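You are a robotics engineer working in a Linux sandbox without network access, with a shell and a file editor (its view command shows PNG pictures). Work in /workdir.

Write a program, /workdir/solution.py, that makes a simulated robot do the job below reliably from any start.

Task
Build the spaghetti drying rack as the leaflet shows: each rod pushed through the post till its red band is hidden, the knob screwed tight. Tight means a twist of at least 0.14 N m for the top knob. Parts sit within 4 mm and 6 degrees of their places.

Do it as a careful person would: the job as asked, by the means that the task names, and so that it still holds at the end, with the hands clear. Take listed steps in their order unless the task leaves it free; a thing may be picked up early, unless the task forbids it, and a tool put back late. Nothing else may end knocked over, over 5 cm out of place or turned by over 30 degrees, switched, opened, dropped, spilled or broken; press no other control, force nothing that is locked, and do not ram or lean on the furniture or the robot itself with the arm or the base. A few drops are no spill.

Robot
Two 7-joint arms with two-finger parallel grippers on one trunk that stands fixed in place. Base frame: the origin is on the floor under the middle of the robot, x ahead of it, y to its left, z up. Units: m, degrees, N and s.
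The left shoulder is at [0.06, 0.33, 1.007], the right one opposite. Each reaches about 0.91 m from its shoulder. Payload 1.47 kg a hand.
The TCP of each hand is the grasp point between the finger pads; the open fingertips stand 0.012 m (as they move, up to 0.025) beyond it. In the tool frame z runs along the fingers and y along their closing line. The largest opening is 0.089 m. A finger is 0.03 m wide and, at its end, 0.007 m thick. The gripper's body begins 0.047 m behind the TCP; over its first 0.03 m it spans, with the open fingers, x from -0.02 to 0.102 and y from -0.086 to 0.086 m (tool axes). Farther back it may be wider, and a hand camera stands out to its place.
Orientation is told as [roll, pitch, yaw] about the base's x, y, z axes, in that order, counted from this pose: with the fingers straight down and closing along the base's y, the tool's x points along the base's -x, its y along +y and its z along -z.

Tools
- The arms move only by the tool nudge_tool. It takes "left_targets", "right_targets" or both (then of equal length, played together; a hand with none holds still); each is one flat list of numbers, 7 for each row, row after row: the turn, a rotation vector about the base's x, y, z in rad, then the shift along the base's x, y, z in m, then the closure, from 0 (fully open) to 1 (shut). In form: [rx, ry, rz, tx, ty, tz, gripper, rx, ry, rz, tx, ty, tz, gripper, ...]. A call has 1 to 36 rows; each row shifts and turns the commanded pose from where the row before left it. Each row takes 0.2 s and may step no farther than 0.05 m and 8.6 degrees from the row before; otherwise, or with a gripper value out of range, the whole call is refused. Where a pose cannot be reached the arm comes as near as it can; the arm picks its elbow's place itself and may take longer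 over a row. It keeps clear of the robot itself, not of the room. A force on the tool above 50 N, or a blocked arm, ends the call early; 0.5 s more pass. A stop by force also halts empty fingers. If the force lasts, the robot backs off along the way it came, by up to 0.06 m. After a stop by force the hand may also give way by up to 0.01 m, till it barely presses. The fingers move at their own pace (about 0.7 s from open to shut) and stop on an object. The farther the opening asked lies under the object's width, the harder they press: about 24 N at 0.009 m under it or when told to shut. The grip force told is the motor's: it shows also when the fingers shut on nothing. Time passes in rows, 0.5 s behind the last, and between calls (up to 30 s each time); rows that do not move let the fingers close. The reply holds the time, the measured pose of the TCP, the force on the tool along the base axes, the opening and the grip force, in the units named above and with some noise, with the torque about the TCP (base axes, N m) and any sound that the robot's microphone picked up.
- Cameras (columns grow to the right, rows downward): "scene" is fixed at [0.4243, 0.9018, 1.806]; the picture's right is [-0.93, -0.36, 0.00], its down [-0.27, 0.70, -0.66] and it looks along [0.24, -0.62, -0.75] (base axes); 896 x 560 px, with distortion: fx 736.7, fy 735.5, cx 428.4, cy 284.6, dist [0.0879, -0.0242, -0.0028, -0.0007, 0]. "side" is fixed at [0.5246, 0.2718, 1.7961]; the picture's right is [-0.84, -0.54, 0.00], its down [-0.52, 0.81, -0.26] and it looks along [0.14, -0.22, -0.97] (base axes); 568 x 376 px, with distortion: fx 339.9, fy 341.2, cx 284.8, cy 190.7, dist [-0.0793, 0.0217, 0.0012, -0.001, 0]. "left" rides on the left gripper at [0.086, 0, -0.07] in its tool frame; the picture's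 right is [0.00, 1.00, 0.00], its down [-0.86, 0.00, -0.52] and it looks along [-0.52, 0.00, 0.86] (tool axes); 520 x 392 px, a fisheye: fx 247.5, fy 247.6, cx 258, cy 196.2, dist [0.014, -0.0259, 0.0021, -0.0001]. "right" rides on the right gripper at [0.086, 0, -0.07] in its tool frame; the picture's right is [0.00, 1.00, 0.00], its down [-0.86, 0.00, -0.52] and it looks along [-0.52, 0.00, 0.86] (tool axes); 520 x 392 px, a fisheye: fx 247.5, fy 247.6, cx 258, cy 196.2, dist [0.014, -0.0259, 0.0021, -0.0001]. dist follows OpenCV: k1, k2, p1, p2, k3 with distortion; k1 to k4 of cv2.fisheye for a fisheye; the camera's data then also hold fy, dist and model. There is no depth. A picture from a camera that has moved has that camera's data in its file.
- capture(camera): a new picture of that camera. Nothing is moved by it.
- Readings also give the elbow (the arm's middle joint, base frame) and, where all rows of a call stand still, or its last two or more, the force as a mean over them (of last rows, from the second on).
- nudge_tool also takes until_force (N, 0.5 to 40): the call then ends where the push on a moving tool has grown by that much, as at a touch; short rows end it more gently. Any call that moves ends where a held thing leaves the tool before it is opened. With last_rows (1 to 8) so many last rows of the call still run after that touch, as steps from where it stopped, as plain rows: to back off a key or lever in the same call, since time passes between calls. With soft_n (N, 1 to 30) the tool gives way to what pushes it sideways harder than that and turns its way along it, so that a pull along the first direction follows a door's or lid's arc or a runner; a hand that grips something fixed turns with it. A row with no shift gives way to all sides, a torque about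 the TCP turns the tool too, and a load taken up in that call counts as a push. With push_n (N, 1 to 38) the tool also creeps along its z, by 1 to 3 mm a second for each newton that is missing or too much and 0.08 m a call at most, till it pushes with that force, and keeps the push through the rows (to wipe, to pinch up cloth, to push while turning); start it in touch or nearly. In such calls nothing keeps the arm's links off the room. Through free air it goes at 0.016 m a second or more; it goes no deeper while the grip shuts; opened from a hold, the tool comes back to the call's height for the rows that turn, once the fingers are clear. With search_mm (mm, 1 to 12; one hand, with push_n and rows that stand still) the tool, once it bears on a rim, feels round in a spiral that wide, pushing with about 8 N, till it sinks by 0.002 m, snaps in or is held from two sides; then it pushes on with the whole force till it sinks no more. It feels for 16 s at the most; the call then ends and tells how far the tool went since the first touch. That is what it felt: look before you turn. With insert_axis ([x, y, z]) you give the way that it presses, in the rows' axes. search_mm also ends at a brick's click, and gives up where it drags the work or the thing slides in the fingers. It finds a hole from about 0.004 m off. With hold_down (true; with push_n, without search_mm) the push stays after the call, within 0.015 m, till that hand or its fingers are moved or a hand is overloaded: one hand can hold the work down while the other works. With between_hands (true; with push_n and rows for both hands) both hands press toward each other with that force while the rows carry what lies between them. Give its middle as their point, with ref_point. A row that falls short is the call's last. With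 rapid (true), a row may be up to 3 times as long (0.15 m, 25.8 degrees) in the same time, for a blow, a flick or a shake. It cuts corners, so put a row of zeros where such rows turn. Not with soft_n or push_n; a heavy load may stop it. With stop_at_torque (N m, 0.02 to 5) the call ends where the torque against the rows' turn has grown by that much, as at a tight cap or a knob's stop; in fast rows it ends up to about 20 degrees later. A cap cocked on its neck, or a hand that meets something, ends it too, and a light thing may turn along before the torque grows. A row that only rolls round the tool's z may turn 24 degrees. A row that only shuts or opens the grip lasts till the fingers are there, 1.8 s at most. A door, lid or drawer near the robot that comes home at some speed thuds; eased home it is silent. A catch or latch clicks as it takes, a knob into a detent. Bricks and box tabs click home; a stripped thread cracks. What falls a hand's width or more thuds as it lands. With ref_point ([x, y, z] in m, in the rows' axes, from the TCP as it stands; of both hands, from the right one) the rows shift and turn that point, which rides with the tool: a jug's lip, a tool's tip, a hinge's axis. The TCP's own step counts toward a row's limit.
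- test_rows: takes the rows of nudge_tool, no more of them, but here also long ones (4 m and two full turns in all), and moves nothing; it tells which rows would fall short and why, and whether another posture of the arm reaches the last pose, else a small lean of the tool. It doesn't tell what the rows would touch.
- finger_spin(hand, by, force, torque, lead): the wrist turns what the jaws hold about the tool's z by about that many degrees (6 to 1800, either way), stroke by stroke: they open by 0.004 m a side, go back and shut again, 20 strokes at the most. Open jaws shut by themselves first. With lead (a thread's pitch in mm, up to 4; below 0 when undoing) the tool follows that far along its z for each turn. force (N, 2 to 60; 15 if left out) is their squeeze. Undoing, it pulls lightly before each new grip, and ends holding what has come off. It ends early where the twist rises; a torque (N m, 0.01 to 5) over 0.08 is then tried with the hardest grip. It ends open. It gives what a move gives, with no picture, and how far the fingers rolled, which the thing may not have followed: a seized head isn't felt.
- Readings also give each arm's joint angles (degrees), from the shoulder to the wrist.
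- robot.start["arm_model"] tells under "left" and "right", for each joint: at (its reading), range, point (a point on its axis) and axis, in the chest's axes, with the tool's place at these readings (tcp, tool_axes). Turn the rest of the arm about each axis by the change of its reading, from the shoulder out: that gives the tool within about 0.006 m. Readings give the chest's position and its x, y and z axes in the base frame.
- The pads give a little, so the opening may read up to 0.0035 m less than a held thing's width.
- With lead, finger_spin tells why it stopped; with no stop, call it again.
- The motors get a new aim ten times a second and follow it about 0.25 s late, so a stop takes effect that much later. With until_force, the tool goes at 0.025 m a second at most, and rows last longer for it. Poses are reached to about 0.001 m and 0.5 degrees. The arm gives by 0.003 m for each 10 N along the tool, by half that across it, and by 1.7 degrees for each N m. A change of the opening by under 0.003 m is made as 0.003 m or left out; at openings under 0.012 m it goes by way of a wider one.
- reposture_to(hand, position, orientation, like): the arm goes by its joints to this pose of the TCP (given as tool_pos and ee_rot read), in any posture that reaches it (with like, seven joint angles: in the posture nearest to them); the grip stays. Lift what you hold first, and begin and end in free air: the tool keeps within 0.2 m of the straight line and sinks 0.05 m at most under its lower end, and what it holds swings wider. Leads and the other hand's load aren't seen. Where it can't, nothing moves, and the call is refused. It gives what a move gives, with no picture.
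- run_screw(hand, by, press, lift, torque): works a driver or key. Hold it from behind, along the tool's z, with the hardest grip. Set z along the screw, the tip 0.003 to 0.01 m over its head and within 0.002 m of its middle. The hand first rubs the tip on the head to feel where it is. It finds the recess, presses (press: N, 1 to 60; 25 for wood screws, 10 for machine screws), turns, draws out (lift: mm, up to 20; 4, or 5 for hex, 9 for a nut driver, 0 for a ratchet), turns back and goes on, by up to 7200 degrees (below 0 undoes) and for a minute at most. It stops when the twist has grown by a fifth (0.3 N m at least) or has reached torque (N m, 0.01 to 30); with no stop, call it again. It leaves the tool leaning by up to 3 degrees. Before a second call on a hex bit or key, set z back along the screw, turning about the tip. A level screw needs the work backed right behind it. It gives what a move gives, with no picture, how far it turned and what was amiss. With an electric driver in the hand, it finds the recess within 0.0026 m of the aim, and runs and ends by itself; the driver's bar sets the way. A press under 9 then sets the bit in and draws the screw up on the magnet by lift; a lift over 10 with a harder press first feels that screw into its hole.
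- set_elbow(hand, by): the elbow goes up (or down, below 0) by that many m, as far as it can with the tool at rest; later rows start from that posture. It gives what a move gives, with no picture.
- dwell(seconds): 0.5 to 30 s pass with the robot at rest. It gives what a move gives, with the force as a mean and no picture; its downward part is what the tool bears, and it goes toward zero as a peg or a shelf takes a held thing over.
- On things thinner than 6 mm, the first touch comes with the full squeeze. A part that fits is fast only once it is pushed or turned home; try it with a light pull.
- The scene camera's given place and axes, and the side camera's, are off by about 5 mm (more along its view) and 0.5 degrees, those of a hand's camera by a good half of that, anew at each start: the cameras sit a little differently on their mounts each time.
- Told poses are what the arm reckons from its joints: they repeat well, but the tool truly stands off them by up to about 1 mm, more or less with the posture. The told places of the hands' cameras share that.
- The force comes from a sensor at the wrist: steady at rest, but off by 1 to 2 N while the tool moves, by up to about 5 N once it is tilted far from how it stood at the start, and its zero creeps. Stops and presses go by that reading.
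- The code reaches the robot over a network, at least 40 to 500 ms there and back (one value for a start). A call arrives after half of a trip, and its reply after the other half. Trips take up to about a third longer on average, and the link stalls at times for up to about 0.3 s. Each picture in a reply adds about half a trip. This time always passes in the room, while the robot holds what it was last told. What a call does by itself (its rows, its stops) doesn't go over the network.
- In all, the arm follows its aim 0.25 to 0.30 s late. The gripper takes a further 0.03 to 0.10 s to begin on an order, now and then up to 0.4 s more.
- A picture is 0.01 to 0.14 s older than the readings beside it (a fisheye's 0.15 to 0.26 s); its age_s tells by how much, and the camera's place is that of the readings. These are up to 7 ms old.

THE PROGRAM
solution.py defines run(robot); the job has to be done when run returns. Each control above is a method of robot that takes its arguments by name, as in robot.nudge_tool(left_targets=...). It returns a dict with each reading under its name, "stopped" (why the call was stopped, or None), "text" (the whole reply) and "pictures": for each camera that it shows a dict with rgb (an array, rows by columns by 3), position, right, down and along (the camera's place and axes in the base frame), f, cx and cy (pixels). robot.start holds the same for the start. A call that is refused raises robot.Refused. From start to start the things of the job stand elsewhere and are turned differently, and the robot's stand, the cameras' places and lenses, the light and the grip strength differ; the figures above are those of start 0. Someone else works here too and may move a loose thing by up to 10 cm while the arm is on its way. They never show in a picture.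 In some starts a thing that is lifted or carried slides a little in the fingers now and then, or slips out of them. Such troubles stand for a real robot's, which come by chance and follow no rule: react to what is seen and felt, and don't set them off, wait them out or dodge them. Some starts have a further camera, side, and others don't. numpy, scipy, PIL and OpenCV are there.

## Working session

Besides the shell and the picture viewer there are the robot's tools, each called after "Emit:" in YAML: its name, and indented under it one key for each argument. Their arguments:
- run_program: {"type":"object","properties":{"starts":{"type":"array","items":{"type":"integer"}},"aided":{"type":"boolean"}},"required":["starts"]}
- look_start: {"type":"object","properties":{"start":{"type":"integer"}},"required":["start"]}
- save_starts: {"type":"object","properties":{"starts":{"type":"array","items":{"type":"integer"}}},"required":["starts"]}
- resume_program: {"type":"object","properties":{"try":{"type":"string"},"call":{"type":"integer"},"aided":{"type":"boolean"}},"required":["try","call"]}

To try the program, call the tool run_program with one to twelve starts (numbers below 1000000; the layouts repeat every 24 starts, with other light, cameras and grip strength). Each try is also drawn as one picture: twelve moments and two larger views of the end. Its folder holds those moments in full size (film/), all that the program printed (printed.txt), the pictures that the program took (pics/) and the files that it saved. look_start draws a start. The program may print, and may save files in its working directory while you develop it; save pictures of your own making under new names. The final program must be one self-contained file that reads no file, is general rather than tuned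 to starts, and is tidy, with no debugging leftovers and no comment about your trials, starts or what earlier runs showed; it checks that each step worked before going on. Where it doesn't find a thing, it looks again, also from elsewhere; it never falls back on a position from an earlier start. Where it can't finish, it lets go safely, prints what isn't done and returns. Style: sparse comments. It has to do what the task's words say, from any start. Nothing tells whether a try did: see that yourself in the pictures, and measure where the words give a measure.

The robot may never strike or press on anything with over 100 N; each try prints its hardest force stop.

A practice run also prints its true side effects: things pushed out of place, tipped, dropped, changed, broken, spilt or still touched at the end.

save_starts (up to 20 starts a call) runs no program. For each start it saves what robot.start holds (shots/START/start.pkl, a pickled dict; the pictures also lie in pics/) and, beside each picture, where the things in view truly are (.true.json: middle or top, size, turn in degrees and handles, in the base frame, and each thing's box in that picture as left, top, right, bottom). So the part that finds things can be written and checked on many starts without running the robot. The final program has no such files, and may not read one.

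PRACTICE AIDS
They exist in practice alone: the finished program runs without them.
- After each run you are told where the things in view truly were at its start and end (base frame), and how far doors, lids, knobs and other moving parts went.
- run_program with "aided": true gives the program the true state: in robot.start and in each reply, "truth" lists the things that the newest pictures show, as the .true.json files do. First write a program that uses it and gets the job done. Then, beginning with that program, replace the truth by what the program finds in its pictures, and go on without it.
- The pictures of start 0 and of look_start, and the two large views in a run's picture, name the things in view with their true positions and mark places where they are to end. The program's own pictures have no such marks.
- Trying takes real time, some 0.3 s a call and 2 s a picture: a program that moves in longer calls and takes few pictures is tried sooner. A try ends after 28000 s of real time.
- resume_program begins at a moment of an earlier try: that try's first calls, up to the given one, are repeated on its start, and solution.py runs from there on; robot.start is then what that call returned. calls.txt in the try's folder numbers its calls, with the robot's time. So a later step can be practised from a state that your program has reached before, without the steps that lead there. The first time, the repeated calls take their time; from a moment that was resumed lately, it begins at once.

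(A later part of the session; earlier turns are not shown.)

```bash
cd /workdir; cat src/f_work.py
```

```text
# ---------------------------------------------------------------- looking round, picking and placing

HOME = {LEFT: hand_at((0.47, 0.33, 1.07), -10, 42), RIGHT: hand_at((0.47, -0.30, 1.07), 10, 42)}
SIDES = (0, 55), (-55, 15), (55, 15), (-35, 50), (35, 50), (0, 10), (-70, 55), (70, 55)
ALOFT = 1.27
SWEEP = np.hypot(FOOT_L, FOOT_W) / 2
HELD, SLID = give((1.5, 1, 1.5), (0.7, 3, 0.7)), give((8, 2, 8), (2, 15, 2))


def between(a, b):
    """Poses on the straight way from a to b."""
    step = step_between(a, b)
    n = int(max(norm(step[:3]) / 0.015, norm(step[3:]) / 0.08)) + 1
    return [stepped(a, step * i / n) for i in range(1, n + 1)]


def at_height(pose, z):
    return frame((*pose[:2, 3], max(z, pose[2, 3])), pose[:3, :3])


def resting_give(body):
    """How far a fit may move a loose part."""
    if isinstance(body.shape, Knob):
        return give(4, 0.1) if abs(body.axis[2]) > 0.7 else give(3, (8, 8, 0.1))
    if isinstance(body.shape, Post):
        return give(3, (1, 2, 8))
    return give(3, (1, 2, 0.1)) if isinstance(body.shape, Rod) else give(3, (0.3, 1, 3))


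class Workshop(Arms):
    """Knows where the parts are, and moves them without touching others."""

    def __init__(self, robot):
        super().__init__(robot)
        self.loose, self.built, self.came_from = [], [], {}
        self.table, self.bare, self.site = 0.0, None, None

    @property
    def bodies(self):
        return self.built + self.loose

    def clearance(self, hand, pose, width=None, ignore=(), floor=0.0):
        """The room that the hand and its load would have at that pose, above a floor that high over the table."""
        tools, other = {**self.tools(), hand: pose}, RIGHT if hand == LEFT else LEFT
        moving = placed(pose, gripper_solids(width or self.width(hand)) + [HAND_CAMERA])
        moving += solids_of([b for b in self.bodies if b.hand == hand], tools)
        fixed = placed(tools[other], gripper_solids(self.width(other)) + [HAND_CAMERA])
        fixed += solids_of([b for b in self.bodies if b.hand != hand and b not in ignore], tools)
        return gap(moving, fixed + [box((0.7, 0, self.table + floor - 0.5), (1, 1, 0.5))])

    def reaches(self, hand, *poses):
        return all(self.chains[hand].reaches(pose) for pose in poses)

    def routes(self, hand, start, goal):
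        yield [goal]
        top, outward = max(start[2, 3], goal[2, 3]), np.sign(HOME[hand][1, 3]) * EY
        for z in (top, top + 0.04, top + 0.1, top + 0.2):
            over = [at_height(start, z), at_height(goal, z)]
            yield over + [goal]
            for aside in (frame(-0.12 * EX), frame(0.15 * outward - 0.05 * EX)):
                yield [over[0], aside @ stepped(over[0], step_between(*over) / 2), over[1], goal]
            for aside in (frame(0.07 * outward), frame(-0.07 * EX)):
                yield [aside @ start, aside @ over[0], over[1], goal]
                yield [over[0], aside @ over[1], aside @ goal, goal]
                yield [aside @ start, aside @ over[0], aside @ over[1], aside @ goal, goal]
        yield [at_height(start, top), HOME[hand], at_height(goal, top), goal]

    def is_free(self, hand, poses, room, floor=0.0):
        """Whether the hand keeps that much room on the straight ways through the poses."""
        return all(self.clearance(hand, pose, floor=floor) >= room
                   for a, b in zip(poses, poses[1:]) for pose in between(a, b))

    def travel(self, hand, goal):
        """Goes to the goal by the first route that is free and within the arm's reach."""
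        start = self.aim[hand]
        ends = min(self.clearance(hand, pose, floor=0.02) for pose in (start, goal))
        for room in sorted({min(ends - 0.002, wish) for wish in (0.015, 0.006)}, reverse=True):
            for route in self.routes(hand, start, goal):
                route = [b for a, b in zip([start] + route, route) if norm(step_between(a, b)) > 1e-6] or [goal]
                if self.is_free(hand, [start] + route, room, floor=0.02) and self.can_follow(hand, route):
                    return self.go(hand, *route, speed=0.24)
        raise Failed(f'no free way for the {hand} hand')

    def withdraw(self, hand):
        """Backs an empty hand away from what is between its fingers."""
        now = self.aim[hand]
        ways = [now @ shift(z=-0.06), shift(z=0.06) @ now, shift(z=0.03) @ now @ shift(z=-0.05), shift(z=0.22) @ now]
        ways.sort(key=lambda way: -round(min(0.004, *(self.clearance(hand, p) for p in between(now, way))), 3))
        for way in ways:
            if self.clearance(hand, way) > 0.01 and self.can_follow(hand, [way]):
                return self.go(hand, way, speed=0.12)

    def go_home(self, hand):
        """Takes the hand to its lookout, with the joints away from their ends."""
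        roll = self.joints(hand)[6] * self.chains[hand].roll_sense
        unwound = self.aim[hand] @ turn(EZ, -0.8 * roll)
        if abs(roll) > 140 and self.is_free(hand, [self.aim[hand], unwound], 0.01):
            self.move(hand, unwound)
        try:
            self.travel(hand, HOME[hand])
        except Failed:
            return self.relax(hand)
        if (abs(self.joints(hand)[::2]) > (155, 155, 110, 120)).any():
            self.relax(hand)

    def relax(self, hand):
        """Changes the arm's posture high above everything, since the hand swings wide on that way."""
        up = at_height(self.aim[hand], ALOFT)
        if self.is_free(hand, [self.aim[hand], up], min(self.clearance(hand, self.aim[hand]), 0.01) - 0.002):
            self.move(hand, up)
        if self.tool(hand)[2, 3] > ALOFT - 0.05:
            self.repose(hand, at_height(HOME[hand], ALOFT))
        self.travel(hand, HOME[hand])

    def close_views(self, hand, point, count, depth=0.14, sides=SIDES):
        """Pictures of a point from several sides (heading, tilt), as far as the hand gets there."""
        views = []
        for heading, tilt in sides:
            pose = hand_at(point, heading, tilt, depth)
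            if len(views) < count and self.clearance(hand, pose, floor=0.02) > 0.02 and self.reaches(hand, pose):
                try:
                    self.travel(hand, pose)
                    views.append(self.look(hand))
                except Failed:
                    continue
        return views

    def find_loose(self, views, shapes):
        """Finds all rods that lie about and the other parts named."""
        self.loose = find_rods([view for view in views if view.camera in HANDS][::-1], self.table, self.built)
        self.loose += find_bars(views, self.table, [s for s in shapes if not isinstance(s, Knob)], self.bodies)
        knob = any(isinstance(s, Knob) for s in shapes) and find_knob(views, self.table, self.bodies)
        self.loose += [knob] if knob else []

    def first_look(self):
        """Finds the table and the parts, and how the cameras sit on their mounts."""
        for hand in (RIGHT, LEFT):
            if not self.repose(hand, HOME[hand]):
                self.go_home(hand)
        views, scene = [self.look(hand) for hand in HANDS], self.look('scene')
        self.table = part_level(views + [scene]) - FOOT_H
        self.find_loose(views, [LowerFoot(), UpperFoot(), Post()])
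        for hand in HANDS:
            near = [b.middle for b in self.loose if isinstance(b.shape, Rod) == (hand == RIGHT)]
            if not near:
                raise Failed('the parts are not in sight')
            views += self.close_views(hand, np.minimum(np.mean(near, 0), (0.68, 1, 1)), 3)
            self.go_home(hand)
        for reach in (10, 4):
            fit(views, self.loose, [3 * resting_give(b) for b in self.loose], reach=reach, calibrate=HANDS)
        self.find_loose(views, [LowerFoot(), UpperFoot(), Post(), Knob()])
        fit(views, self.loose, [resting_give(b) for b in self.loose], reach=3, calibrate=HANDS)
        bars = [b for b in self.loose if not isinstance(b.shape, (Rod, Knob))]
        self.table = min((b.middle[2] - b.shape.rests for b in bars), default=self.table)
        for reach in (15, 5):
            fit([scene], self.loose, [give(0.1, 0.01)] * len(self.loose), reach=reach, calibrate=('scene',))
        self.bare = bare_table(views + [scene], self.table)
        for body in self.loose:
            if body.middle[2] - body.shape.rests < self.table + 0.004:
                self.bare |= footprint(body, 0.014)

    def room(self, ignore=()):
        """For each cell, the distance to the nearest thing on the table, and to the table's front edge."""
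        rows = self.bare[:, abs(GRID[0, :, 1]) < 0.4].mean(1) > 0.5
        inset = GRID[..., 0] - GRID[rows.argmax(), 0, 0]
        free = self.bare | (inset < 0.012)
        for body in self.bodies:
            if body.hand is None and body not in ignore:
                free = free & ~footprint(body, 0.003)
        return cv2.distanceTransform(free.astype(np.uint8), cv2.DIST_L2, 5) * CELL, inset

    def spots(self, body, radius, near, offsets=((0, 0, 0),)):
        """Places, the nearest first, at which the table is free that far round each of the offsets."""
        room, inset = self.room([body])
        free = (room > radius) & (inset > 0.0)
        if self.site is not None:
            free &= norm((GRID - self.site)[..., :2], axis=-1) > SWEEP + radius
        fits = inset > 0.05
        for offset in offsets:
            fits &= np.roll(free, -np.round(np.divide(offset[:2], CELL)).astype(int), (0, 1))
        points = GRID[::8, ::8][fits[::8, ::8]] + self.table * EZ
        return sorted(points, key=lambda point: norm(point[:2] - near[:2]))

    def refit(self, views, body):
        """Corrects a loose part's pose from close pictures; the last one has to show it."""
        fit(views, [body], [resting_give(body)], self.bodies, reach=5)
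        fit(views[-1:], [body], [give(0.3, 0.1)], self.bodies, reach=1.5)
        if body.score < 0.6:
            raise Failed(f'the {body.shape.name} is not where it was')

    def check_hold(self, body, views=None):
        """Measures how the part sits in the fingers, which may have changed."""
        views = views or [self.look(body.hand)]
        if self.width(body.hand) < 0.006:
            raise Failed(f'the {body.shape.name} slipped out')
        slid, others = Body(body.shape, body.pose, body.hand), [b for b in self.bodies if b is not body]
        fit(views, [body], [HELD], others, reach=3)
        fit(views, [slid], [SLID], others, reach=12)
        slide(views, slid, along(body.shape.axis, 0.01 if isinstance(body.shape, Knob) else 0.06), others)
        fit(views, [slid], [SLID], others)
        if slid.score > body.score + 0.06:
            body.pose, body.score = slid.pose, slid.score
        if body.score < 0.45:
            raise Failed(f'the {body.shape.name} does not sit well in the fingers')

    def can_take(self, hand, body, grasp, opening):
        pose = body.pose @ grasp
        poses = [pose, shift(z=0.03) @ pose, shift(z=0.07) @ pose]
        room = min(self.clearance(hand, p, opening, ignore=[body]) for p in poses)
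        above = solids_of([b for b in self.loose if b is not body], self.tools())
        buried = gap(placed(shift(z=0.014) @ body.pose, body.shape.solids), above) < -0.002
        return room > 0.0015 and not buried and self.reaches(hand, pose, poses[-1])

    def take(self, hand, body, grasp, opening):
        """Picks a loose part up; grasp is the tool's pose in the part's frame."""
        self.travel(hand, shift(z=0.075) @ body.pose @ grasp)
        self.grip(hand, opening)
        views = [self.look(hand)]
        self.refit(views, body)
        self.go(hand, shift(z=0.035) @ body.pose @ grasp)
        self.refit(views + [self.look(hand)], body)
        goal = body.pose @ grasp
        self.go(hand, shift(z=0.03) @ goal, speed=0.05)
        self.feel(hand, (0, 0, -0.03), 4)
        if self.tool(hand)[2, 3] > goal[2, 3] + 0.004:
            raise Failed(f'the fingers met something above the {body.shape.name}')
        if not body.shape.grips[0] < self.grip(hand) < body.shape.grips[1]:
            self.grip(hand, opening)
            raise Failed(f'the fingers missed the {body.shape.name}')
        self.came_from[hand] = body.pose, opening
        body.pose, body.hand = inv(self.tool(hand)) @ body.pose, hand
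        self.go(hand, shift(z=0.04) @ self.aim[hand], speed=0.1)
        self.check_hold(body)

    def let_go(self, body):
        hand = body.hand
        body.pose, body.hand = body.world(self.tools()), None
        self.grip(hand, self.came_from.pop(hand)[1])

    def put(self, body, place):
        """Sets a held part down and takes the hand away."""
        hand = body.hand
        self.travel(hand, shift(z=0.04) @ place @ inv(body.pose))
        self.check_hold(body)
        self.go(hand, shift(z=0.008) @ place @ inv(body.pose), speed=0.08)
        self.feel(hand, (0, 0, -0.014), 3, step=0.002)
        if self.width(hand) < 0.006:
            raise Failed(f'the {body.shape.name} slipped out')
        self.let_go(body)
        self.go(hand, shift(z=0.07) @ self.aim[hand], speed=0.12)
        body.pose = frame((*body.at[:2], place[2, 3]), place[:3, :3])

    def carry(self, body, options, hands=HANDS):
        """Moves a loose part by the first of the options (grasp, opening, places) that a hand can manage."""
        for grasp, opening, places in options:
            for hand in hands:
                if self.can_take(hand, body, grasp, opening):
                    for place in places:
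                        pose = place @ grasp
                        if (self.clearance(hand, pose, opening, ignore=[body]) > 0.0015
                                and self.reaches(hand, pose, shift(z=0.07) @ pose)):
                            self.make_way(hand)
                            self.take(hand, body, grasp, opening)
                            self.put(body, place)
                            return hand
        self.draw_near(body)
        raise Failed(f'the {body.shape.name} lay out of reach')

    def draw_near(self, body):
        """Hooks the open fingers behind a part and draws it towards the robot."""
        half = FOOT_W / 2 if body.shape.axis is EX else body.shape.rests
        for hand in sorted(HANDS, key=lambda h: norm(body.middle - self.chains[h].shoulder)):
            radial = unit((body.middle - self.chains[hand].shoulder) * (1, 1, 0))
            across = unit(np.cross(EZ, body.axis))
            across *= np.sign(across @ radial)
            for tilt in (30, 42, 55):
                behind = half + 0.008 + 0.016 * np.tan(np.radians(tilt))
                corner = body.middle + behind * across - (body.shape.rests - 0.012) * EZ * (body.shape.rests > 0.012)
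                hook = hand_at(corner, azimuth(across), tilt, tip_reach(OPEN)) @ shift(x=0.015)
                if (self.clearance(hand, hook, OPEN, ignore=[body]) > 0.002
                        and self.reaches(hand, hook, shift(z=0.05) @ hook)):
                    self.make_way(hand)
                    self.grip(hand, OPEN)
                    self.travel(hand, shift(z=0.05) @ hook)
                    self.refit([self.look(hand)], body)
                    if not self.feel(hand, (0, 0, -0.05), 4):
                        self.feel(hand, -0.11 * across, 8, step=0.005)
                        self.go(hand, frame(0.01 * across) @ self.aim[hand], speed=0.05)
                    return self.go(hand, shift(z=0.06) @ self.aim[hand], speed=0.1)

    def make_way(self, hand):
        self.rest(RIGHT if hand == LEFT else LEFT)

    def rest(self, hand):
        if norm(step_between(self.aim[hand], HOME[hand])) > 0.01 or self.closure[hand]:
            self.free_hand(hand)

    def free_hand(self, hand):
        """Puts back what the hand holds, or lets go of the rack, and takes the hand to its lookout."""
        self.aim[hand] = self.tool(hand)
        for body in [b for b in self.loose if b.hand == hand]:
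            if self.width(hand) > 0.006:
                self.put_back(body)
            self.loose.remove(body)
        if self.closure[hand] == 1:
            self.grip(hand, max(self.width(hand) + 0.022 * (self.width(hand) > 0.015), 0.02))
        if self.table and self.clearance(hand, self.aim[hand]) < 0.02:
            self.withdraw(hand)
        self.go_home(hand)
        self.grip(hand, OPEN)

    def put_back(self, body):
        hand = body.hand
        try:
            if self.clearance(hand, self.aim[hand]) < 0.02:
                self.go(hand, shift(z=0.035) @ self.aim[hand], speed=0.08)
            self.travel(hand, shift(z=0.04) @ self.came_from[hand][0] @ inv(body.pose))
        except Failed:
            self.aim[hand] = self.tool(hand)
        self.feel(hand, (0, 0, self.table - self.aim[hand][2, 3]), 3, step=0.005)
        self.let_go(body)
```

```bash
cd /workdir; cat src/e_arm.py src/a_geom.py
```

```text
# ---------------------------------------------------------------- arms

HANDS = LEFT, RIGHT = 'left', 'right'
FINGERS_DOWN = np.diag([-1.0, 1.0, -1.0])
OPEN = 0.089
EASY_POSTURES = np.array([(45, -45, -37, 140, -40, 45, 20), (-135, 45, 143, 140, -40, 45, 20)])


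class Chain:
    """One arm's kinematics, for telling what it can reach."""

    def __init__(self, start, hand):
        model = start['arm_model'][hand]
        chest = frame(start['chest position'], Rotation.from_matrix(np.array(start['chest axes']).T).as_matrix())
        self.at, self.limits = np.radians(model['at']), np.radians(model['range'])
        self.points, self.axes = apply(chest, model['point']), unit(np.array(model['axis']) @ chest[:3, :3].T)
        self.tool = chest @ frame(model['tcp'], Rotation.from_matrix(np.array(model['tool_axes']).T).as_matrix())
        self.shoulder, self.roll_sense = self.points[0], self.axes[6] @ self.tool[:3, 2]

    def forward(self, joints):
        turns = Rotation.from_rotvec(self.axes * (joints - self.at)[:, None]).as_matrix()
        pose, points, axes = np.eye(4), [], []
        for point, axis, rot in zip(self.points, self.axes, turns):
            points.append(apply(pose, point)), axes.append(pose[:3, :3] @ axis)
            pose = pose @ frame(point - rot @ point, rot)
        return pose @ self.tool, np.array(points), np.array(axes)

    def descend(self, goal, joints, rounds=60):
        joints = np.array(joints, float)
        for _ in range(rounds):
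            tool, points, axes = self.forward(joints)
            error = step_between(tool, goal) * (1, 1, 1, 0.3, 0.3, 0.3)
            slopes = np.vstack([np.cross(axes, tool[:3, 3] - points).T, 0.3 * axes.T])
            inverse = slopes.T @ inv(slopes @ slopes.T + 1e-4 * np.eye(6))
            relax = -joints * (0, 0, 0.4, 0, 0.02, 0, 0)
            change = inverse @ error + relax - inverse @ (slopes @ relax)
            joints = np.clip(joints + change * min(1, 0.3 / max(abs(change).max(), 1e-9)),
                             self.limits[:, 0] + 0.05, self.limits[:, 1] - 0.05)
            if abs(change).max() < 2e-3:
                break
        return joints if norm(error) < 0.002 else None

    def reaches(self, goal):
        wrist = apply(goal, (0, 0, -0.247)) - self.shoulder
        sign = self.axes[0, 2]
        facing = sign * np.radians(azimuth(wrist))
        level = hand_at((0, 0, 0), azimuth(wrist), angle(goal[:3, 2], -EZ))
        roll = sign * np.arctan2(level[:3, 1] @ goal[:3, 0], level[:3, 0] @ goal[:3, 0])
        for side, bend in ((0, 0.9), (0, -0.9), (1.2, 0.9), (-1.2, 0.9)):
            joints = self.descend(goal, (facing, 0.4, 0, 1.6, side, bend, np.clip(roll - side, -2.9, 2.9)))
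            if joints is not None and abs(joints[4]) < 2.4:
                return True
        return False


class Arms:
    """Moves the hands and takes pictures."""

    def __init__(self, robot):
        self.robot, self.reading = robot, dict(robot.start)
        self.mounts = {camera: np.zeros(6) for camera in (*HANDS, 'scene')}
        self.chains = {h: Chain(robot.start, h) for h in HANDS}
        self.aim = {h: self.tool(h) for h in HANDS}
        self.closure = {h: 0.0 for h in HANDS}
        self.stopped, self.text = None, ''

    def tool(self, hand):
        rot = Rotation.from_euler('xyz', self.reading[hand + '_ee_rot'], degrees=True).as_matrix()
        return frame(self.reading[hand + '_tool_pos'], rot @ FINGERS_DOWN)

    def tools(self):
        return {h: self.tool(h) for h in HANDS}

    def width(self, hand):
        return self.reading[hand + '_width']

    def force(self, hand):
        return np.array(self.reading[hand + '_contact_force'])

    def joints(self, hand):
        return np.array(self.reading[hand + '_joint angles'])

    def call(self, control, **arguments):
        reply = getattr(self.robot, control)(**arguments)
        self.reading.update(reply)
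        self.stopped, self.text = reply.get('stopped'), reply.get('text', '')
        return reply

    def look(self, camera):
        picture = self.robot.capture(camera=camera)['pictures'][camera]
        return View(camera, picture, self.tools(), {h: self.width(h) for h in HANDS}, self.mounts)

    def rows(self, hand, poses):
        steps = [step_between(a, b) for a, b in zip([self.aim[hand]] + poses, poses)]
        return {hand + '_targets': [float(x) for step in steps for x in (*step[3:], *step[:3], self.closure[hand])]}

    def can_follow(self, hand, goals):
        return 'fall short' not in self.robot.test_rows(**self.rows(hand, list(goals)))['text']

    def play(self, hand, poses, **options):
        """Sends poses as rows; False if the call ended early."""
        for i in range(0, len(poses), 36):
            self.call('nudge_tool', **self.rows(hand, poses[i:i + 36]), **options)
            early = self.stopped or 'out of reach' in self.text
            self.aim[hand] = self.tool(hand) if early or 'push_n' in options else poses[i:i + 36][-1]
            if early:
                return False
        return True

    def move(self, hand, *goals, speed=0.2):
        """Straight lines through the goals, easing in and out; False if stopped on the way."""
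        poses, last = [], self.aim[hand]
        for goal in goals:
            step = step_between(last, goal)
            n = int(np.ceil(1.5 * max(norm(step[:3]) / (0.2 * speed), np.degrees(norm(step[3:])) / 8.4, 1e-3)))
            t = np.arange(1, n + 1) / n
            poses += [stepped(last, step * s) for s in t * t * (3 - 2 * t)]
            last = goal
        return self.play(hand, poses + [last, last])

    def go(self, hand, *goals, speed=0.2):
        """A move through free air that has to arrive."""
        if not self.move(hand, *goals, speed=speed):
            raise Failed(f'the {hand} hand did not arrive ({self.stopped or "out of reach"})')
        miss = step_between(self.tool(hand), goals[-1])
        if (norm(miss[:3]) > 0.002 or norm(miss[3:]) > 0.012) and norm(self.force(hand)) < 6:
            self.aim[hand] = self.tool(hand)
            self.move(hand, goals[-1], speed=speed)

    def home_in(self, hand, goal, point=(0, 0, 0), within=0.0004, free=None):
        """Works round the arm's dead band until a point of the tool frame is at its place."""
        for _ in range(8):
            miss = apply(goal, point) - apply(self.tool(hand), point)
            if free is not None:
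                miss -= free * (miss @ free)
            if norm(miss) < within:
                break
            aim = frame(0.6 * miss) @ self.aim[hand]
            away = frame(0.003 * (-goal[:3, 2] if free is None else -free)) @ aim
            self.play(hand, [away, aim, aim, aim])

    def feel(self, hand, way, force, step=0.004):
        """Moves along way until a touch; True if there was one."""
        n = int(np.ceil(norm(way) / step))
        poses = [frame(np.asarray(way) * i / n) @ self.aim[hand] for i in range(1, n + 1)]
        return not self.play(hand, poses, until_force=force)

    def push_to(self, hand, miss):
        """Shifts the hand until miss(), the shift that is still wanted, has all but gone."""
        for _ in range(4):
            if norm(miss()) > 0.0006 and self.feel(hand, miss(), 15, step=0.005):
                return

    def grip(self, hand, width=0.0):
        self.closure[hand] = float(np.clip(1 - width / OPEN, 0, 1))
        self.play(hand, [self.aim[hand]])
        return self.width(hand)

    def repose(self, hand, goal):
        """Goes to the goal by the joints, in a posture far from their ends; False if there is no such way."""
        angles = Rotation.from_matrix(goal[:3, :3] @ FINGERS_DOWN).as_euler('xyz', degrees=True)
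        for like in sorted(EASY_POSTURES, key=lambda joints: norm(joints - self.joints(hand))):
            try:
                self.call('reposture_to', hand=hand, position=goal[:3, 3].tolist(), orientation=angles.tolist(),
                          like=like.tolist())
            except self.robot.Refused:
                continue
            self.aim[hand] = self.tool(hand) if self.stopped else goal
            return not self.stopped
        return False
"""Builds the spaghetti drying rack in the leaflet's order: feet, post, rods from the bottom up, knob."""
from itertools import islice

import cv2
import numpy as np
from numpy.linalg import inv, norm
from scipy.spatial.transform import Rotation

FOOT_L, FOOT_W, FOOT_H = 0.26, 0.046, 0.028
NOTCH_W, MORTISE_L, MORTISE_W = 0.047, 0.023, 0.015
POST_R, POST_H, STUD_H = 0.018, 0.285, 0.012
TENON_L, TENON_W, TENON_H = 0.022, 0.014, 0.0265
HOLE_R, HOLE_0, HOLE_PITCH, HOLE_YAW, HOLE_TURN, RODS = 0.007, 0.098, 0.021, -80, 20, 9
ROD_R, ROD_L, BAND_L = 0.006, 0.26, 0.03
KNOB_R, NECK_R, BORE_R, KNOB_H = 0.0168, 0.013, 0.003, 0.037
KNOB_PROFILE = [(NECK_R, 0.0), (NECK_R, 0.015), (KNOB_R, 0.0185), (KNOB_R, 0.032), (0.012, KNOB_H)]
EX, EY, EZ = np.eye(3)


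class Failed(Exception):
    """A step did not work."""


# ---------------------------------------------------------------- geometry

def unit(v):
    v = np.asarray(v, float)
    return v / np.maximum(norm(v, axis=-1, keepdims=True), 1e-12)


def frame(p=(0, 0, 0), rot=None):
    pose = np.eye(4)
    pose[:3, 3] = p
    if rot is not None:
        pose[:3, :3] = rot
    return pose


def shift(x=0.0, y=0.0, z=0.0):
    return frame((x, y, z))


def turn(axis, degrees, about=(0, 0, 0)):
    rot = Rotation.from_rotvec(unit(axis) * np.radians(degrees)).as_matrix()
    return frame(about - rot @ np.asarray(about, float), rot)


def twist(v):
    return frame(v[:3], Rotation.from_rotvec(v[3:]).as_matrix())


def untwist(pose):
    return np.r_[pose[:3, 3], Rotation.from_matrix(pose[:3, :3]).as_rotvec()]


def apply(pose, points):
    return np.asarray(points, float) @ pose[:3, :3].T + pose[:3, 3]


def step_between(a, b):
    """Shift and rotation vector, both in base axes, from pose a to pose b."""
    return np.r_[b[:3, 3] - a[:3, 3], Rotation.from_matrix(b[:3, :3] @ a[:3, :3].T).as_rotvec()]


def stepped(pose, step):
    return frame(pose[:3, 3] + step[:3], Rotation.from_rotvec(step[3:]).as_matrix() @ pose[:3, :3])


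def wrap(degrees, period=360.0):
    return (degrees + period / 2) % period - period / 2


def azimuth(v):
    return float(np.degrees(np.arctan2(v[1], v[0])))


def bearing(degrees):
    return np.array([np.cos(np.radians(degrees)), np.sin(np.radians(degrees)), 0.0])


def angle(a, b):
    return float(np.degrees(np.arccos(np.clip(unit(a) @ unit(b), -1, 1))))


def upright(p, yaw):
    return frame(p) @ turn(EZ, yaw)


def lying(p, yaw):
    """Frame with z level along yaw and y up."""
    return upright(p, yaw) @ frame(rot=np.array([EY, EZ, EX]).T)


def hand_at(p, heading, tilt=0.0, depth=0.0):
    """Tool pose with the camera towards heading, the fingers tilted that way, and p depth beyond the TCP."""
    return upright(p, heading) @ turn(EY, -tilt) @ turn(EX, 180) @ shift(z=-depth)


def tip_reach(width):
    """How far the fingertips stand beyond the TCP."""
    return np.sqrt(0.055 ** 2 - (width / 2 - 0.009) ** 2) - 0.030


def hole_frame(k):
    """Hole k in the post's frame; z runs through the hole and y up the post."""
    return lying((0, 0, HOLE_0 + k * HOLE_PITCH), HOLE_YAW + k * HOLE_TURN)
```

```bash
cd /workdir; cat src/d_find.py; cat dev/devtail.py
```

```text
# ---------------------------------------------------------------- finding the parts

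CELL = 0.003
GRID = np.stack(np.meshgrid(np.arange(0.35, 1.1, CELL), np.arange(-0.75, 0.75, CELL), 0, indexing='ij'), -1)[:, :, 0]
YAWS = range(0, 180, 3)


def top_down(view, z, known=(), step=1):
    """The picture laid on the level plane at z; nan where that is out of sight or a known body is seen."""
    points, coarse = GRID[::step, ::step] + z * EZ, GRID[::4, ::4] + z * EZ
    px = view.project(points)
    covered = first_hit(coarse.reshape(-1, 3), view.pose[:3, 3], view.solids + solids_of(known, view.tools)) < np.inf
    covered = cv2.resize(covered.reshape(coarse.shape[:2]).astype(np.float32), points.shape[1::-1])
    return np.where((view.inside(px) & (covered < 0.2))[..., None], view.sample(px), np.nan).astype(np.float32)


def woodness(colour):
    return np.clip((colour[..., 0] - colour[..., 2]) / 60, 0, 1) * np.clip(colour[..., 1] / 140, 0, 1)


def redness(colour):
    return np.clip(3 * (colour[..., 0] - 2 * colour[..., 1] + colour[..., 2]) / (colour.sum(-1) + 30), 0, 1)


def agreed(views, z, quality, known=()):
    """How much of a quality the plane at z has in all the views that show it."""
    return np.nan_to_num(np.fmin.reduce([quality(top_down(view, z, known)) for view in views]))


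def part_level(views):
    """The height at which the views agree best on where there is wood."""
    def agreement(z):
        maps = np.array([woodness(top_down(view, z, step=2)) for view in views]) ** 2
        maps = maps[:, np.isfinite(maps).sum(0) >= 2]
        return np.nanmin(maps, 0).sum() / np.nanmax(maps, 0).sum()
    coarse = max(np.arange(0.62, 0.9, 0.02), key=agreement)
    return max(coarse + np.arange(-0.015, 0.016, 0.005), key=agreement)


def bare_table(views, z):
    """The cells at which some view shows the table's green."""
    ahead = (abs(GRID[..., 0] - 0.7) < 0.2) & (abs(GRID[..., 1]) < 0.6)
    bare = np.zeros(GRID.shape[:2], bool)
    for view in views:
        colour = top_down(view, z)
        green = (colour[..., 1] - colour[..., 0]) / (colour.sum(-1) + 10)
        bare |= green > max(np.nanpercentile(np.r_[green[ahead], 0], 90) - 0.045, 0.02)
    bare = cv2.morphologyEx(cv2.medianBlur(bare.astype(np.uint8), 5), cv2.MORPH_CLOSE, np.ones((5, 5)))
    return bare > 0


def footprint(body, margin):
    """The cells under a body."""
    cells = np.zeros(GRID.shape[:2], bool)
    for at, half in placed(body.pose, body.shape.solids):
        cells |= (abs(apply(inv(at), GRID + at[2, 3] * EZ)) < half + margin).all(-1)
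    return cells


def bar_scores(image, length, width, margin, yaws=YAWS):
    """For each yaw and cell, how much brighter a rectangle there is than its border."""
    r = np.arange(-int(length / 2 / CELL) - 8, int(length / 2 / CELL) + 9) * CELL
    offsets, scores = np.stack(np.meshgrid(r, r, 0, indexing='ij'), -1)[:, :, 0], []
    for yaw in yaws:
        u, v = abs(offsets @ bearing(yaw)) - length / 2, abs(offsets @ bearing(yaw + 90)) - width / 2
        inner = np.clip(0.5 - np.maximum(u, v) / CELL, 0, 1)
        sides, ends = (u < 0) & (v > CELL / 2) & (v < margin), (v < 0) & (u > CELL / 2) & (u < margin)
        kernel = inner / inner.sum() - 0.7 * sides / sides.sum() - 0.3 * ends / ends.sum()
        scores.append(cv2.filter2D(image, -1, kernel))
    return np.array(scores)


def peaks(scores, length, width, count, least):
    """The best places and yaws, each more than a length or a width from the others."""
    best, which = scores.max(0), scores.argmax(0)
    for _ in range(count):
        i = np.unravel_index(best.argmax(), best.shape)
        if best[i] < least:
            return
        yaw, away = YAWS[which[i]], GRID - GRID[i]
        best[(abs(away @ bearing(yaw)) < length) & (abs(away @ bearing(yaw + 90)) < width)] = -1
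        yield GRID[i], yaw


def best_of(bodies):
    return max(bodies, key=lambda body: body.score, default=None)


def foot_at(views, shape, point, yaw, known):
    foot = Body(shape, upright(point - FOOT_H * EZ, yaw))
    fit(views, [foot], [give((12, 12, 8), (0.5, 3, 5))], known, reach=10)
    slide(views, foot, along(EX, 0.03), known)
    fit(views, [foot], [give(6, (1, 3, 3))], known)
    return foot


def post_at(views, point, yaw, known):
    """Tries the post both ways round and at every roll."""
    line = Body(Post([0] * RODS), lying(point, yaw) @ shift(z=-0.13))
    fit(views, [line], [give((12, 8, 12), (3, 5, 12))], known, reach=10)
    ways = [line.pose, line.pose @ turn(EY, 180, (0, 0, 0.13))]
    posts = [Body(Post(), way @ turn(EZ, roll)) for way in ways for roll in range(-90, 90, 15)]
    post = max(posts, key=lambda body: slide(views, body, along(EZ, 0.05), known))
    fit(views, [post], [give(4, (2, 2, 10))], known)
    return post


def knob_at(views, point, known):
    """Tries the knob standing, on its head and on its side."""
    middle = shift(z=-KNOB_H / 2)
    ways = [frame(point), frame(point) @ turn(EX, 180)] + [lying(point, yaw) for yaw in range(0, 360, 30)]
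    knobs = [Body(Knob(), way @ middle) for way in ways]
    for knob in knobs:
        fit(views, [knob], [give(8, (8, 8, 0.1))], known, reach=8)
    return best_of(knobs)


def find_bars(views, table, shapes, known):
    """Finds the feet and the post; a shape that is not seen is left out."""
    level, candidates, found = table + FOOT_H, [], []
    wood = cv2.morphologyEx(agreed(views, level, woodness, known), cv2.MORPH_CLOSE, np.ones((5, 5)))
    for point, yaw in peaks(bar_scores(wood, 0.27, 0.041, 0.012), 0.16, 0.03, 8, 0.1):
        point = point + level * EZ
        for shape in shapes:
            if isinstance(shape, Post):
                candidates.append(post_at(views, point, yaw, known))
            else:
                candidates += [foot_at(views, shape, point, yaw + turned, known)
                               for turned in ((0, 90) if isinstance(shape, Cross) else (0,))]
    for body in sorted(candidates, key=lambda body: -body.score):
        taken = any(body.shape.name == other.shape.name or same_place(body, other) for other in found)
        if body.score > 0.5 and not taken:
            found.append(body)
    return found


def same_place(a, b):
    return norm(a.middle - b.middle) < 0.025 and abs(a.axis @ b.axis) > 0.9


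def find_rods(views, table, known):
    rods = []
    for view in views:
        colour = np.nan_to_num(top_down(view, table + 0.02, known))
        bands = bar_scores(redness(colour), BAND_L, 2 * ROD_R, 0.009)
        sticks = bar_scores(woodness(colour), ROD_L, 2 * ROD_R, 0.009)
        for point, yaw in peaks(np.sqrt(np.clip(bands, 0, 1) * np.clip(sticks, 0, 1)), 0.03, 0.009, 14, 0.12):
            rod = Body(Rod(), lying(point + (table + 0.02) * EZ, yaw))
            fit([view], [rod], [give((5, 8, 5), (3, 3, 0.1))], known, reach=6)
            fit([view], [rod], [give((2, 4, 2), (2, 1, 0.1))], known, reach=2)
            sight = unit(rod.at - view.pose[:3, 3])
            if rod.score > 0.7 and all(norm(np.cross(other.at - rod.at, sight)) > 0.011 for other in rods):
                rods.append(rod)
    return rods


def band_offset(views, hole, known):
    """How far along the hole a rod's band is from the middle, going by the red that shows; 0 if none does."""
    places = np.arange(-ROD_L / 2, ROD_L / 2, 0.001)
    points, red = apply(hole, np.outer(places, EZ) + (ROD_R - 0.001) * EY), np.zeros(len(places), bool)
    for view in views:
        px = view.project(points)
        seen = view.inside(px) & ~hidden(points, view.pose[:3, 3], view.solids + solids_of(known, view.tools))
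        red |= seen & (redness(view.sample(px[None])[0]) > 0.45)
    runs = np.split(places, np.flatnonzero(np.diff(red)) + 1)[int(not red[0])::2]
    band = max(runs, key=len, default=())
    if len(band) < 2:
        return 0.0
    outer = band[abs(band).argmax()]
    return outer - np.sign(outer) * BAND_L / 2


def threaded_rods(view, post, known):
    """The rods in the post as this view shows them; None for one of which no end is seen."""
    rods = [Body(Rod(), post.pose @ hole_frame(k) @ shift(y=ROD_R - HOLE_R, z=off))
            for k, off in enumerate(post.shape.rods)]
    scene = [body for body in known if body is not post] + [Body(Post(seated=True), post.pose)] + rods
    fit([view], rods, [give((1, 0.3, 0.1), (0.3, 3, 0.1))] * len(rods), scene, reach=8)
    for rod in rods:
        slide([view], rod, along(EZ, 0.03, 0.001), scene)
    fit([view], rods, [give((1, 0.3, 3), (0.3, 1, 0.1))] * len(rods), scene, reach=2)

    def seen(rod):
        ends = apply(rod.pose, [(0, ROD_R, s * (ROD_L / 2 + d)) for s in (-1, 1) for d in (-0.004, 0.004)])
        free = ~hidden(ends, view.pose[:3, 3], view.solids + solids_of(scene, view.tools))
        return rod.score > 0.5 and (free & view.inside(view.project(ends))).reshape(2, 2).all(1).any()

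    return [rod if seen(rod) else None for rod in rods]


def stud_offset(view, post, knob, known):
    """The way from the knob's mouth to the stud's tip; only its part across the sight is sure."""
    top = Body(Stub(POST_R, 0.04, WOOD), post.pose @ shift(z=POST_H))
    neck = Body(Stub(NECK_R, 0.013, RED), knob.world(view.tools) @ turn(EX, 180))
    fit([view], [top, neck], [give(2, 0.3)] * 2, known, reach=3)
    return apply(top.pose, STUD_H * EZ) - neck.at


def find_knob(views, table, known):
    level = table + 0.022
    blobs = bar_scores(agreed(views, level, redness, known), 0.028, 0.028, 0.015, yaws=[0])
    knob = best_of(knob_at(views, point + level * EZ, known) for point, _ in peaks(blobs, 0.03, 0.03, 3, 0.15))
    return knob if knob and knob.score > 0.45 else None

# ======== dev helpers
import pickle, time, os
np.set_printoptions(precision=4, suppress=True, linewidth=170)
def draw(view, bodies, name, others=(), sc=2):
    im = cv2.resize(view.rgb[:, :, ::-1], None, fx=sc, fy=sc, interpolation=cv2.INTER_CUBIC)
    cam = view.pose
    solids = view.solids + [(b.world(view.tools) @ at, half) for b in list(bodies)+list(others) for at, half in b.shape.solids]
    for b in bodies:
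        w = b.world(view.tools); e = b.shape.edges(apply(inv(w), cam[:3, 3])); P = apply(w, e[:, :3]); h = hidden(P, cam[:3, 3], solids)
        for u, hh in zip(view.project(P), h):
            if not hh and abs(u).max()<3000:
                c=np.round(u * sc + (sc-1)/2).astype(int)
                if sc>1: cv2.circle(im, tuple(c), 1, (255, 255, 0), -1)
                elif 0<=c[0]<im.shape[1] and 0<=c[1]<im.shape[0]: im[c[1],c[0]]=(255,255,0)
    if name: cv2.imwrite(name, im)
    return im
def desc(T):
    return f"p{np.round(T[:3,3]*1000,1)} xaz{azimuth(T[:3,0]):.1f} z{np.round(T[:3,2],3)}"
def rel(T):
    v=untwist(T); return f"{np.round(v[:3]*1000,1)}mm {np.round(np.degrees(v[3:]),1)}deg"
def st(A,h,t=''):
    r=A.reading; print(f"{t} t{r['time_s']} {r[h+'_tool_pos']} {r[h+'_ee_rot']} F{r[h+'_contact_force']} T{r[h+'_wrist_torque']} w{r[h+'_width']} g{r[h+'_gripper_force']}", 'STOP' if A.stopped else '')
_look=Arms.look; _call=Arms.call; _n=[0,0]
def look(self,camera):
    r=self.robot.capture(camera=camera); _n[0]+=1; _n[1]+=1; self.truth=r.get('truth')
    v=View(camera, r['pictures'][camera], self.tools(), {h: self.width(h) for h in HANDS}, self.mounts); v.n=_n[0]
    pickle.dump(dict(camera=camera,pic=r['pictures'][camera],tools=v.tools,widths=v.widths,truth=self.truth,mounts=dict(self.mounts)),open(f'v{_n[0]:03d}.pkl','wb'))
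    return v
def call(self,control,**kw):
    _n[1]+=1
    r=_call(self,control,**kw)
    extra=[l for l in self.text.split('\n') if not l.startswith(('left_','right_','chest','time_s')) and 'joints allow' not in l and l!=self.stopped and l.strip()]
    if (self.stopped and "as much as was asked" not in self.stopped) or extra: print(f"  [call {_n[1]} {control} t{self.reading['time_s']}]",self.stopped or "",extra or "",*[np.round(self.reading[h+"_joint angles"]).astype(int).tolist() for h in HANDS if "reach" in self.text and h+"_targets" in kw])
    return r
Arms.look=look; Arms.call=call
def loadv(f,mounts=None):
    o=pickle.load(open(f,'rb')); v=View(o['camera'],o['pic'],o['tools'],o['widths'],o['mounts'] if mounts is None else mounts); v.truth=o['truth']; return v
def tru(A,name):
    return [t for t in (A.truth or []) if t['name']==name and 'centre' in t]
def trs(A,*names):
    print('   truth',[(t['name'],t['centre'],t.get('yaw'),t.get('tilt')) for n in names for t in tru(A,n)])
def terr(b,truth,tools):
    n={'feet':'lower foot','post':'rack post','rod':'drying rod','knob':'top knob'}.get(b.shape.name,b.shape.name)
    c=apply(b.world(tools),(0,0,b.shape.middle)); T=[t for t in truth or [] if t['name']==n and 'centre' in t]
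    if not T: return '?'
    return np.round(min((c-t['centre'] for t in T),key=norm)*1e3).astype(int).tolist()
_play=Arms.play; _feel=Arms.feel; _ch=Workshop.check_hold; _fr=Job.fit_rack; _rf=Workshop.refit; _cs=Job.choose_site
def feel(self,hand,way,force,step=.004):
    a=self.tool(hand); r=_feel(self,hand,way,force,step); print(f'  feel {hand} {norm(way)*1e3:.0f} went {norm((self.tool(hand)-a)[:3,3])*1e3:.1f} {r} F{self.force(hand)}'); return r
def ch(self,body,views=None):
    old=body.pose
    try: _ch(self,body,views)
    finally: print(f'  v{_n[0]} hold {body.shape.name} {body.score:.2f} moved {rel(inv(body.pivot())@inv(old)@body.pose@body.pivot())} err {terr(body,self.truth,self.tools())} w{self.width(body.hand)}')
def fr(self,views,reach=3):
    old=[b.pose for b in (self.base,self.post) if b]
    try: _fr(self,views,reach)
    finally: print(f'  v{_n[0]} rack',*[f'{b.score:.2f} {rel(inv(o)@b.pose)} err {terr(b,self.truth,self.tools())};' for b,o in zip((self.base,self.post),old)], f'tilt {angle(self.post.axis,EZ):.1f}' if self.post else '')
def rf(self,views,body,**k):
    old=body.pose
    try: _rf(self,views,body,**k)
    finally: print(f'  v{_n[0]} refit {body.shape.name} {body.score:.2f} {rel(inv(old)@body.pose)} err {terr(body,self.truth,self.tools())}')
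def cs(self):
    _cs(self); print('  site',self.site,'room',self.room([b for b in self.loose if isinstance(b.shape,(LowerFoot,Knob))])[0][tuple(np.round((self.site-GRID[0,0])[:2]/CELL).astype(int))])
Arms.feel=feel; Workshop.check_hold=ch; Job.fit_rack=fr; Workshop.refit=rf; Job.choose_site=cs
_sv=Job.survey
def sv(self,thorough):
    try: _sv(self,thorough)
    finally: print(f'  v{_n[0]} survey',[(b.shape.name[:3],round(b.score,2),terr(b,self.truth,self.tools())) for b in self.bodies if b.shape.name!='rod' or b.score<.8], 'rods',sum(b.shape.name=='rod' for b in self.loose))
Job.survey=sv
import builtins,sys,traceback
_run=run
def run(robot):
    log=open('log.txt','w'); pr=builtins.print; g=globals()
    g['print']=lambda *a,**k:(pr(*a,**k,file=log),log.flush())
    t=time.time()
    try: _run(robot)
    except Exception: print(traceback.format_exc()[-900:])
    print('real',round(time.time()-t)); 
    pr(open('log.txt').read().strip().split('\n')[-2][:200])
_ns=Job.next_step; _bo=band_offset; _sp=Job.spin_rack; _ka=knob_at; _dn=Workshop.draw_near; _so=stud_offset; _mr=Job.measure_rods; _gh=Workshop.go_home; _rp=Arms.repose; _cr=Job.centre_rod; _br=Job.bring; _tr=threaded_rods
def pack(b): return b and (type(b.shape).__name__, getattr(b.shape,'rods',None), getattr(b.shape,'seated',None), b.pose, b.hand)
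def unpack(t): return t and Body(Post(t[1],t[2]) if t[0]=='Post' else globals()[t[0]](), t[3], t[4])
KEEP='mounts aim closure came_from table bare site tight checks_due'.split()
def ns(self):
    r=_ns(self); print('STEP',r[0],self.reading['time_s'],'call',_n[1])
    if self.bare is not None:
        pickle.dump(dict({k:getattr(self,k) for k in KEEP},loose=[pack(b) for b in self.loose],rack=[pack(b) for b in (self.base,self.post,self.knob)],start={k:v for k,v in self.robot.start.items() if k not in('pictures','truth')}),open(f"s{self.reading['time_s']:.0f}.pkl",'wb'))
    return r
def restore(robot,path):
    S=pickle.load(open(path,'rb')); now=dict(robot.start)
    for k,v in S['start'].items(): robot.start.setdefault(k,v)
    J=Job(robot)
    for k in KEEP: setattr(J,k,S[k])
    J.loose=[unpack(t) for t in S['loose']]; J.base,J.post,J.knob=[unpack(t) for t in S['rack']]; J.built=[b for b in (J.base,J.post,J.knob) if b]
    return J
def true_offs(J):
    T=[t for t in J.truth or [] if 'centre' in t]; p=[t for t in T if t['name']=='rack post']; o=[]
    for k in range(J.post.shape.filled if p else 0):
        h=J.post.pose@hole_frame(k); c=[np.array(t['centre']) for t in T if t['name']=='drying rod' and abs(t['centre'][2]-h[2,3])<.009]
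        o.append(round(float((c[0]-p[0]['centre']-J.post.axis*(h[2,3]-p[0]['centre'][2]))@h[:3,2]*1e3),1) if c else None)
    return o
def band_offset(*a):
    r=_bo(*a); print(f'  band {r*1e3:.0f}'); return r
def stud_offset(view,*a):
    r=_so(view,*a); print(f'    stud {view.camera} {np.round(r*1e3,1)}'); return r
def threaded_rods(view,post,known):
    r=_tr(view,post,known); print(f'    v{view.n} rods',*[f'{apply(inv(post.pose@hole_frame(k)),b.at)[2]*1e3:.1f}' if b else '-' for k,b in enumerate(r)]); return r
def mr(self):
    try: _mr(self)
    finally: print('  offs',np.round(np.array(self.post.shape.rods)*1e3,1),'true',true_offs(self))
def cr(self,k,a):
    print('  centre',k+1); _cr(self,k,a)
def sp(self,d):
    a=azimuth(self.post.pose[:3,0])
    try: _sp(self,d)
    finally: print(f'  spin {d:.0f} -> {wrap(azimuth(self.post.pose[:3,0])-a):.0f}; hand {azimuth(self.aim[LEFT][:3,0]):.0f}')
def knob_at(*a):
    r=_ka(*a); print(f'  knob_at {r.score:.2f} mid {np.round(r.middle,3)} axis {np.round(r.axis,2)}'); return r
def dn(self,body):
    print('  draw_near',body.shape.name,np.round(body.middle,3)); return _dn(self,body)
def br(self,body,*a):
    print('  bring',body.shape.name,np.round(body.middle,3),round(azimuth(body.axis))); return _br(self,body,*a)
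def rp(self,hand,goal):
    j=self.joints(hand); r=_rp(self,hand,goal); print('  repose',hand,r,j.astype(int).tolist(),self.joints(hand).astype(int).tolist()); return r
Job.next_step=ns; Job.spin_rack=sp; Workshop.draw_near=dn; Job.measure_rods=mr; Job.centre_rod=cr; Job.bring=br; Arms.repose=rp
```

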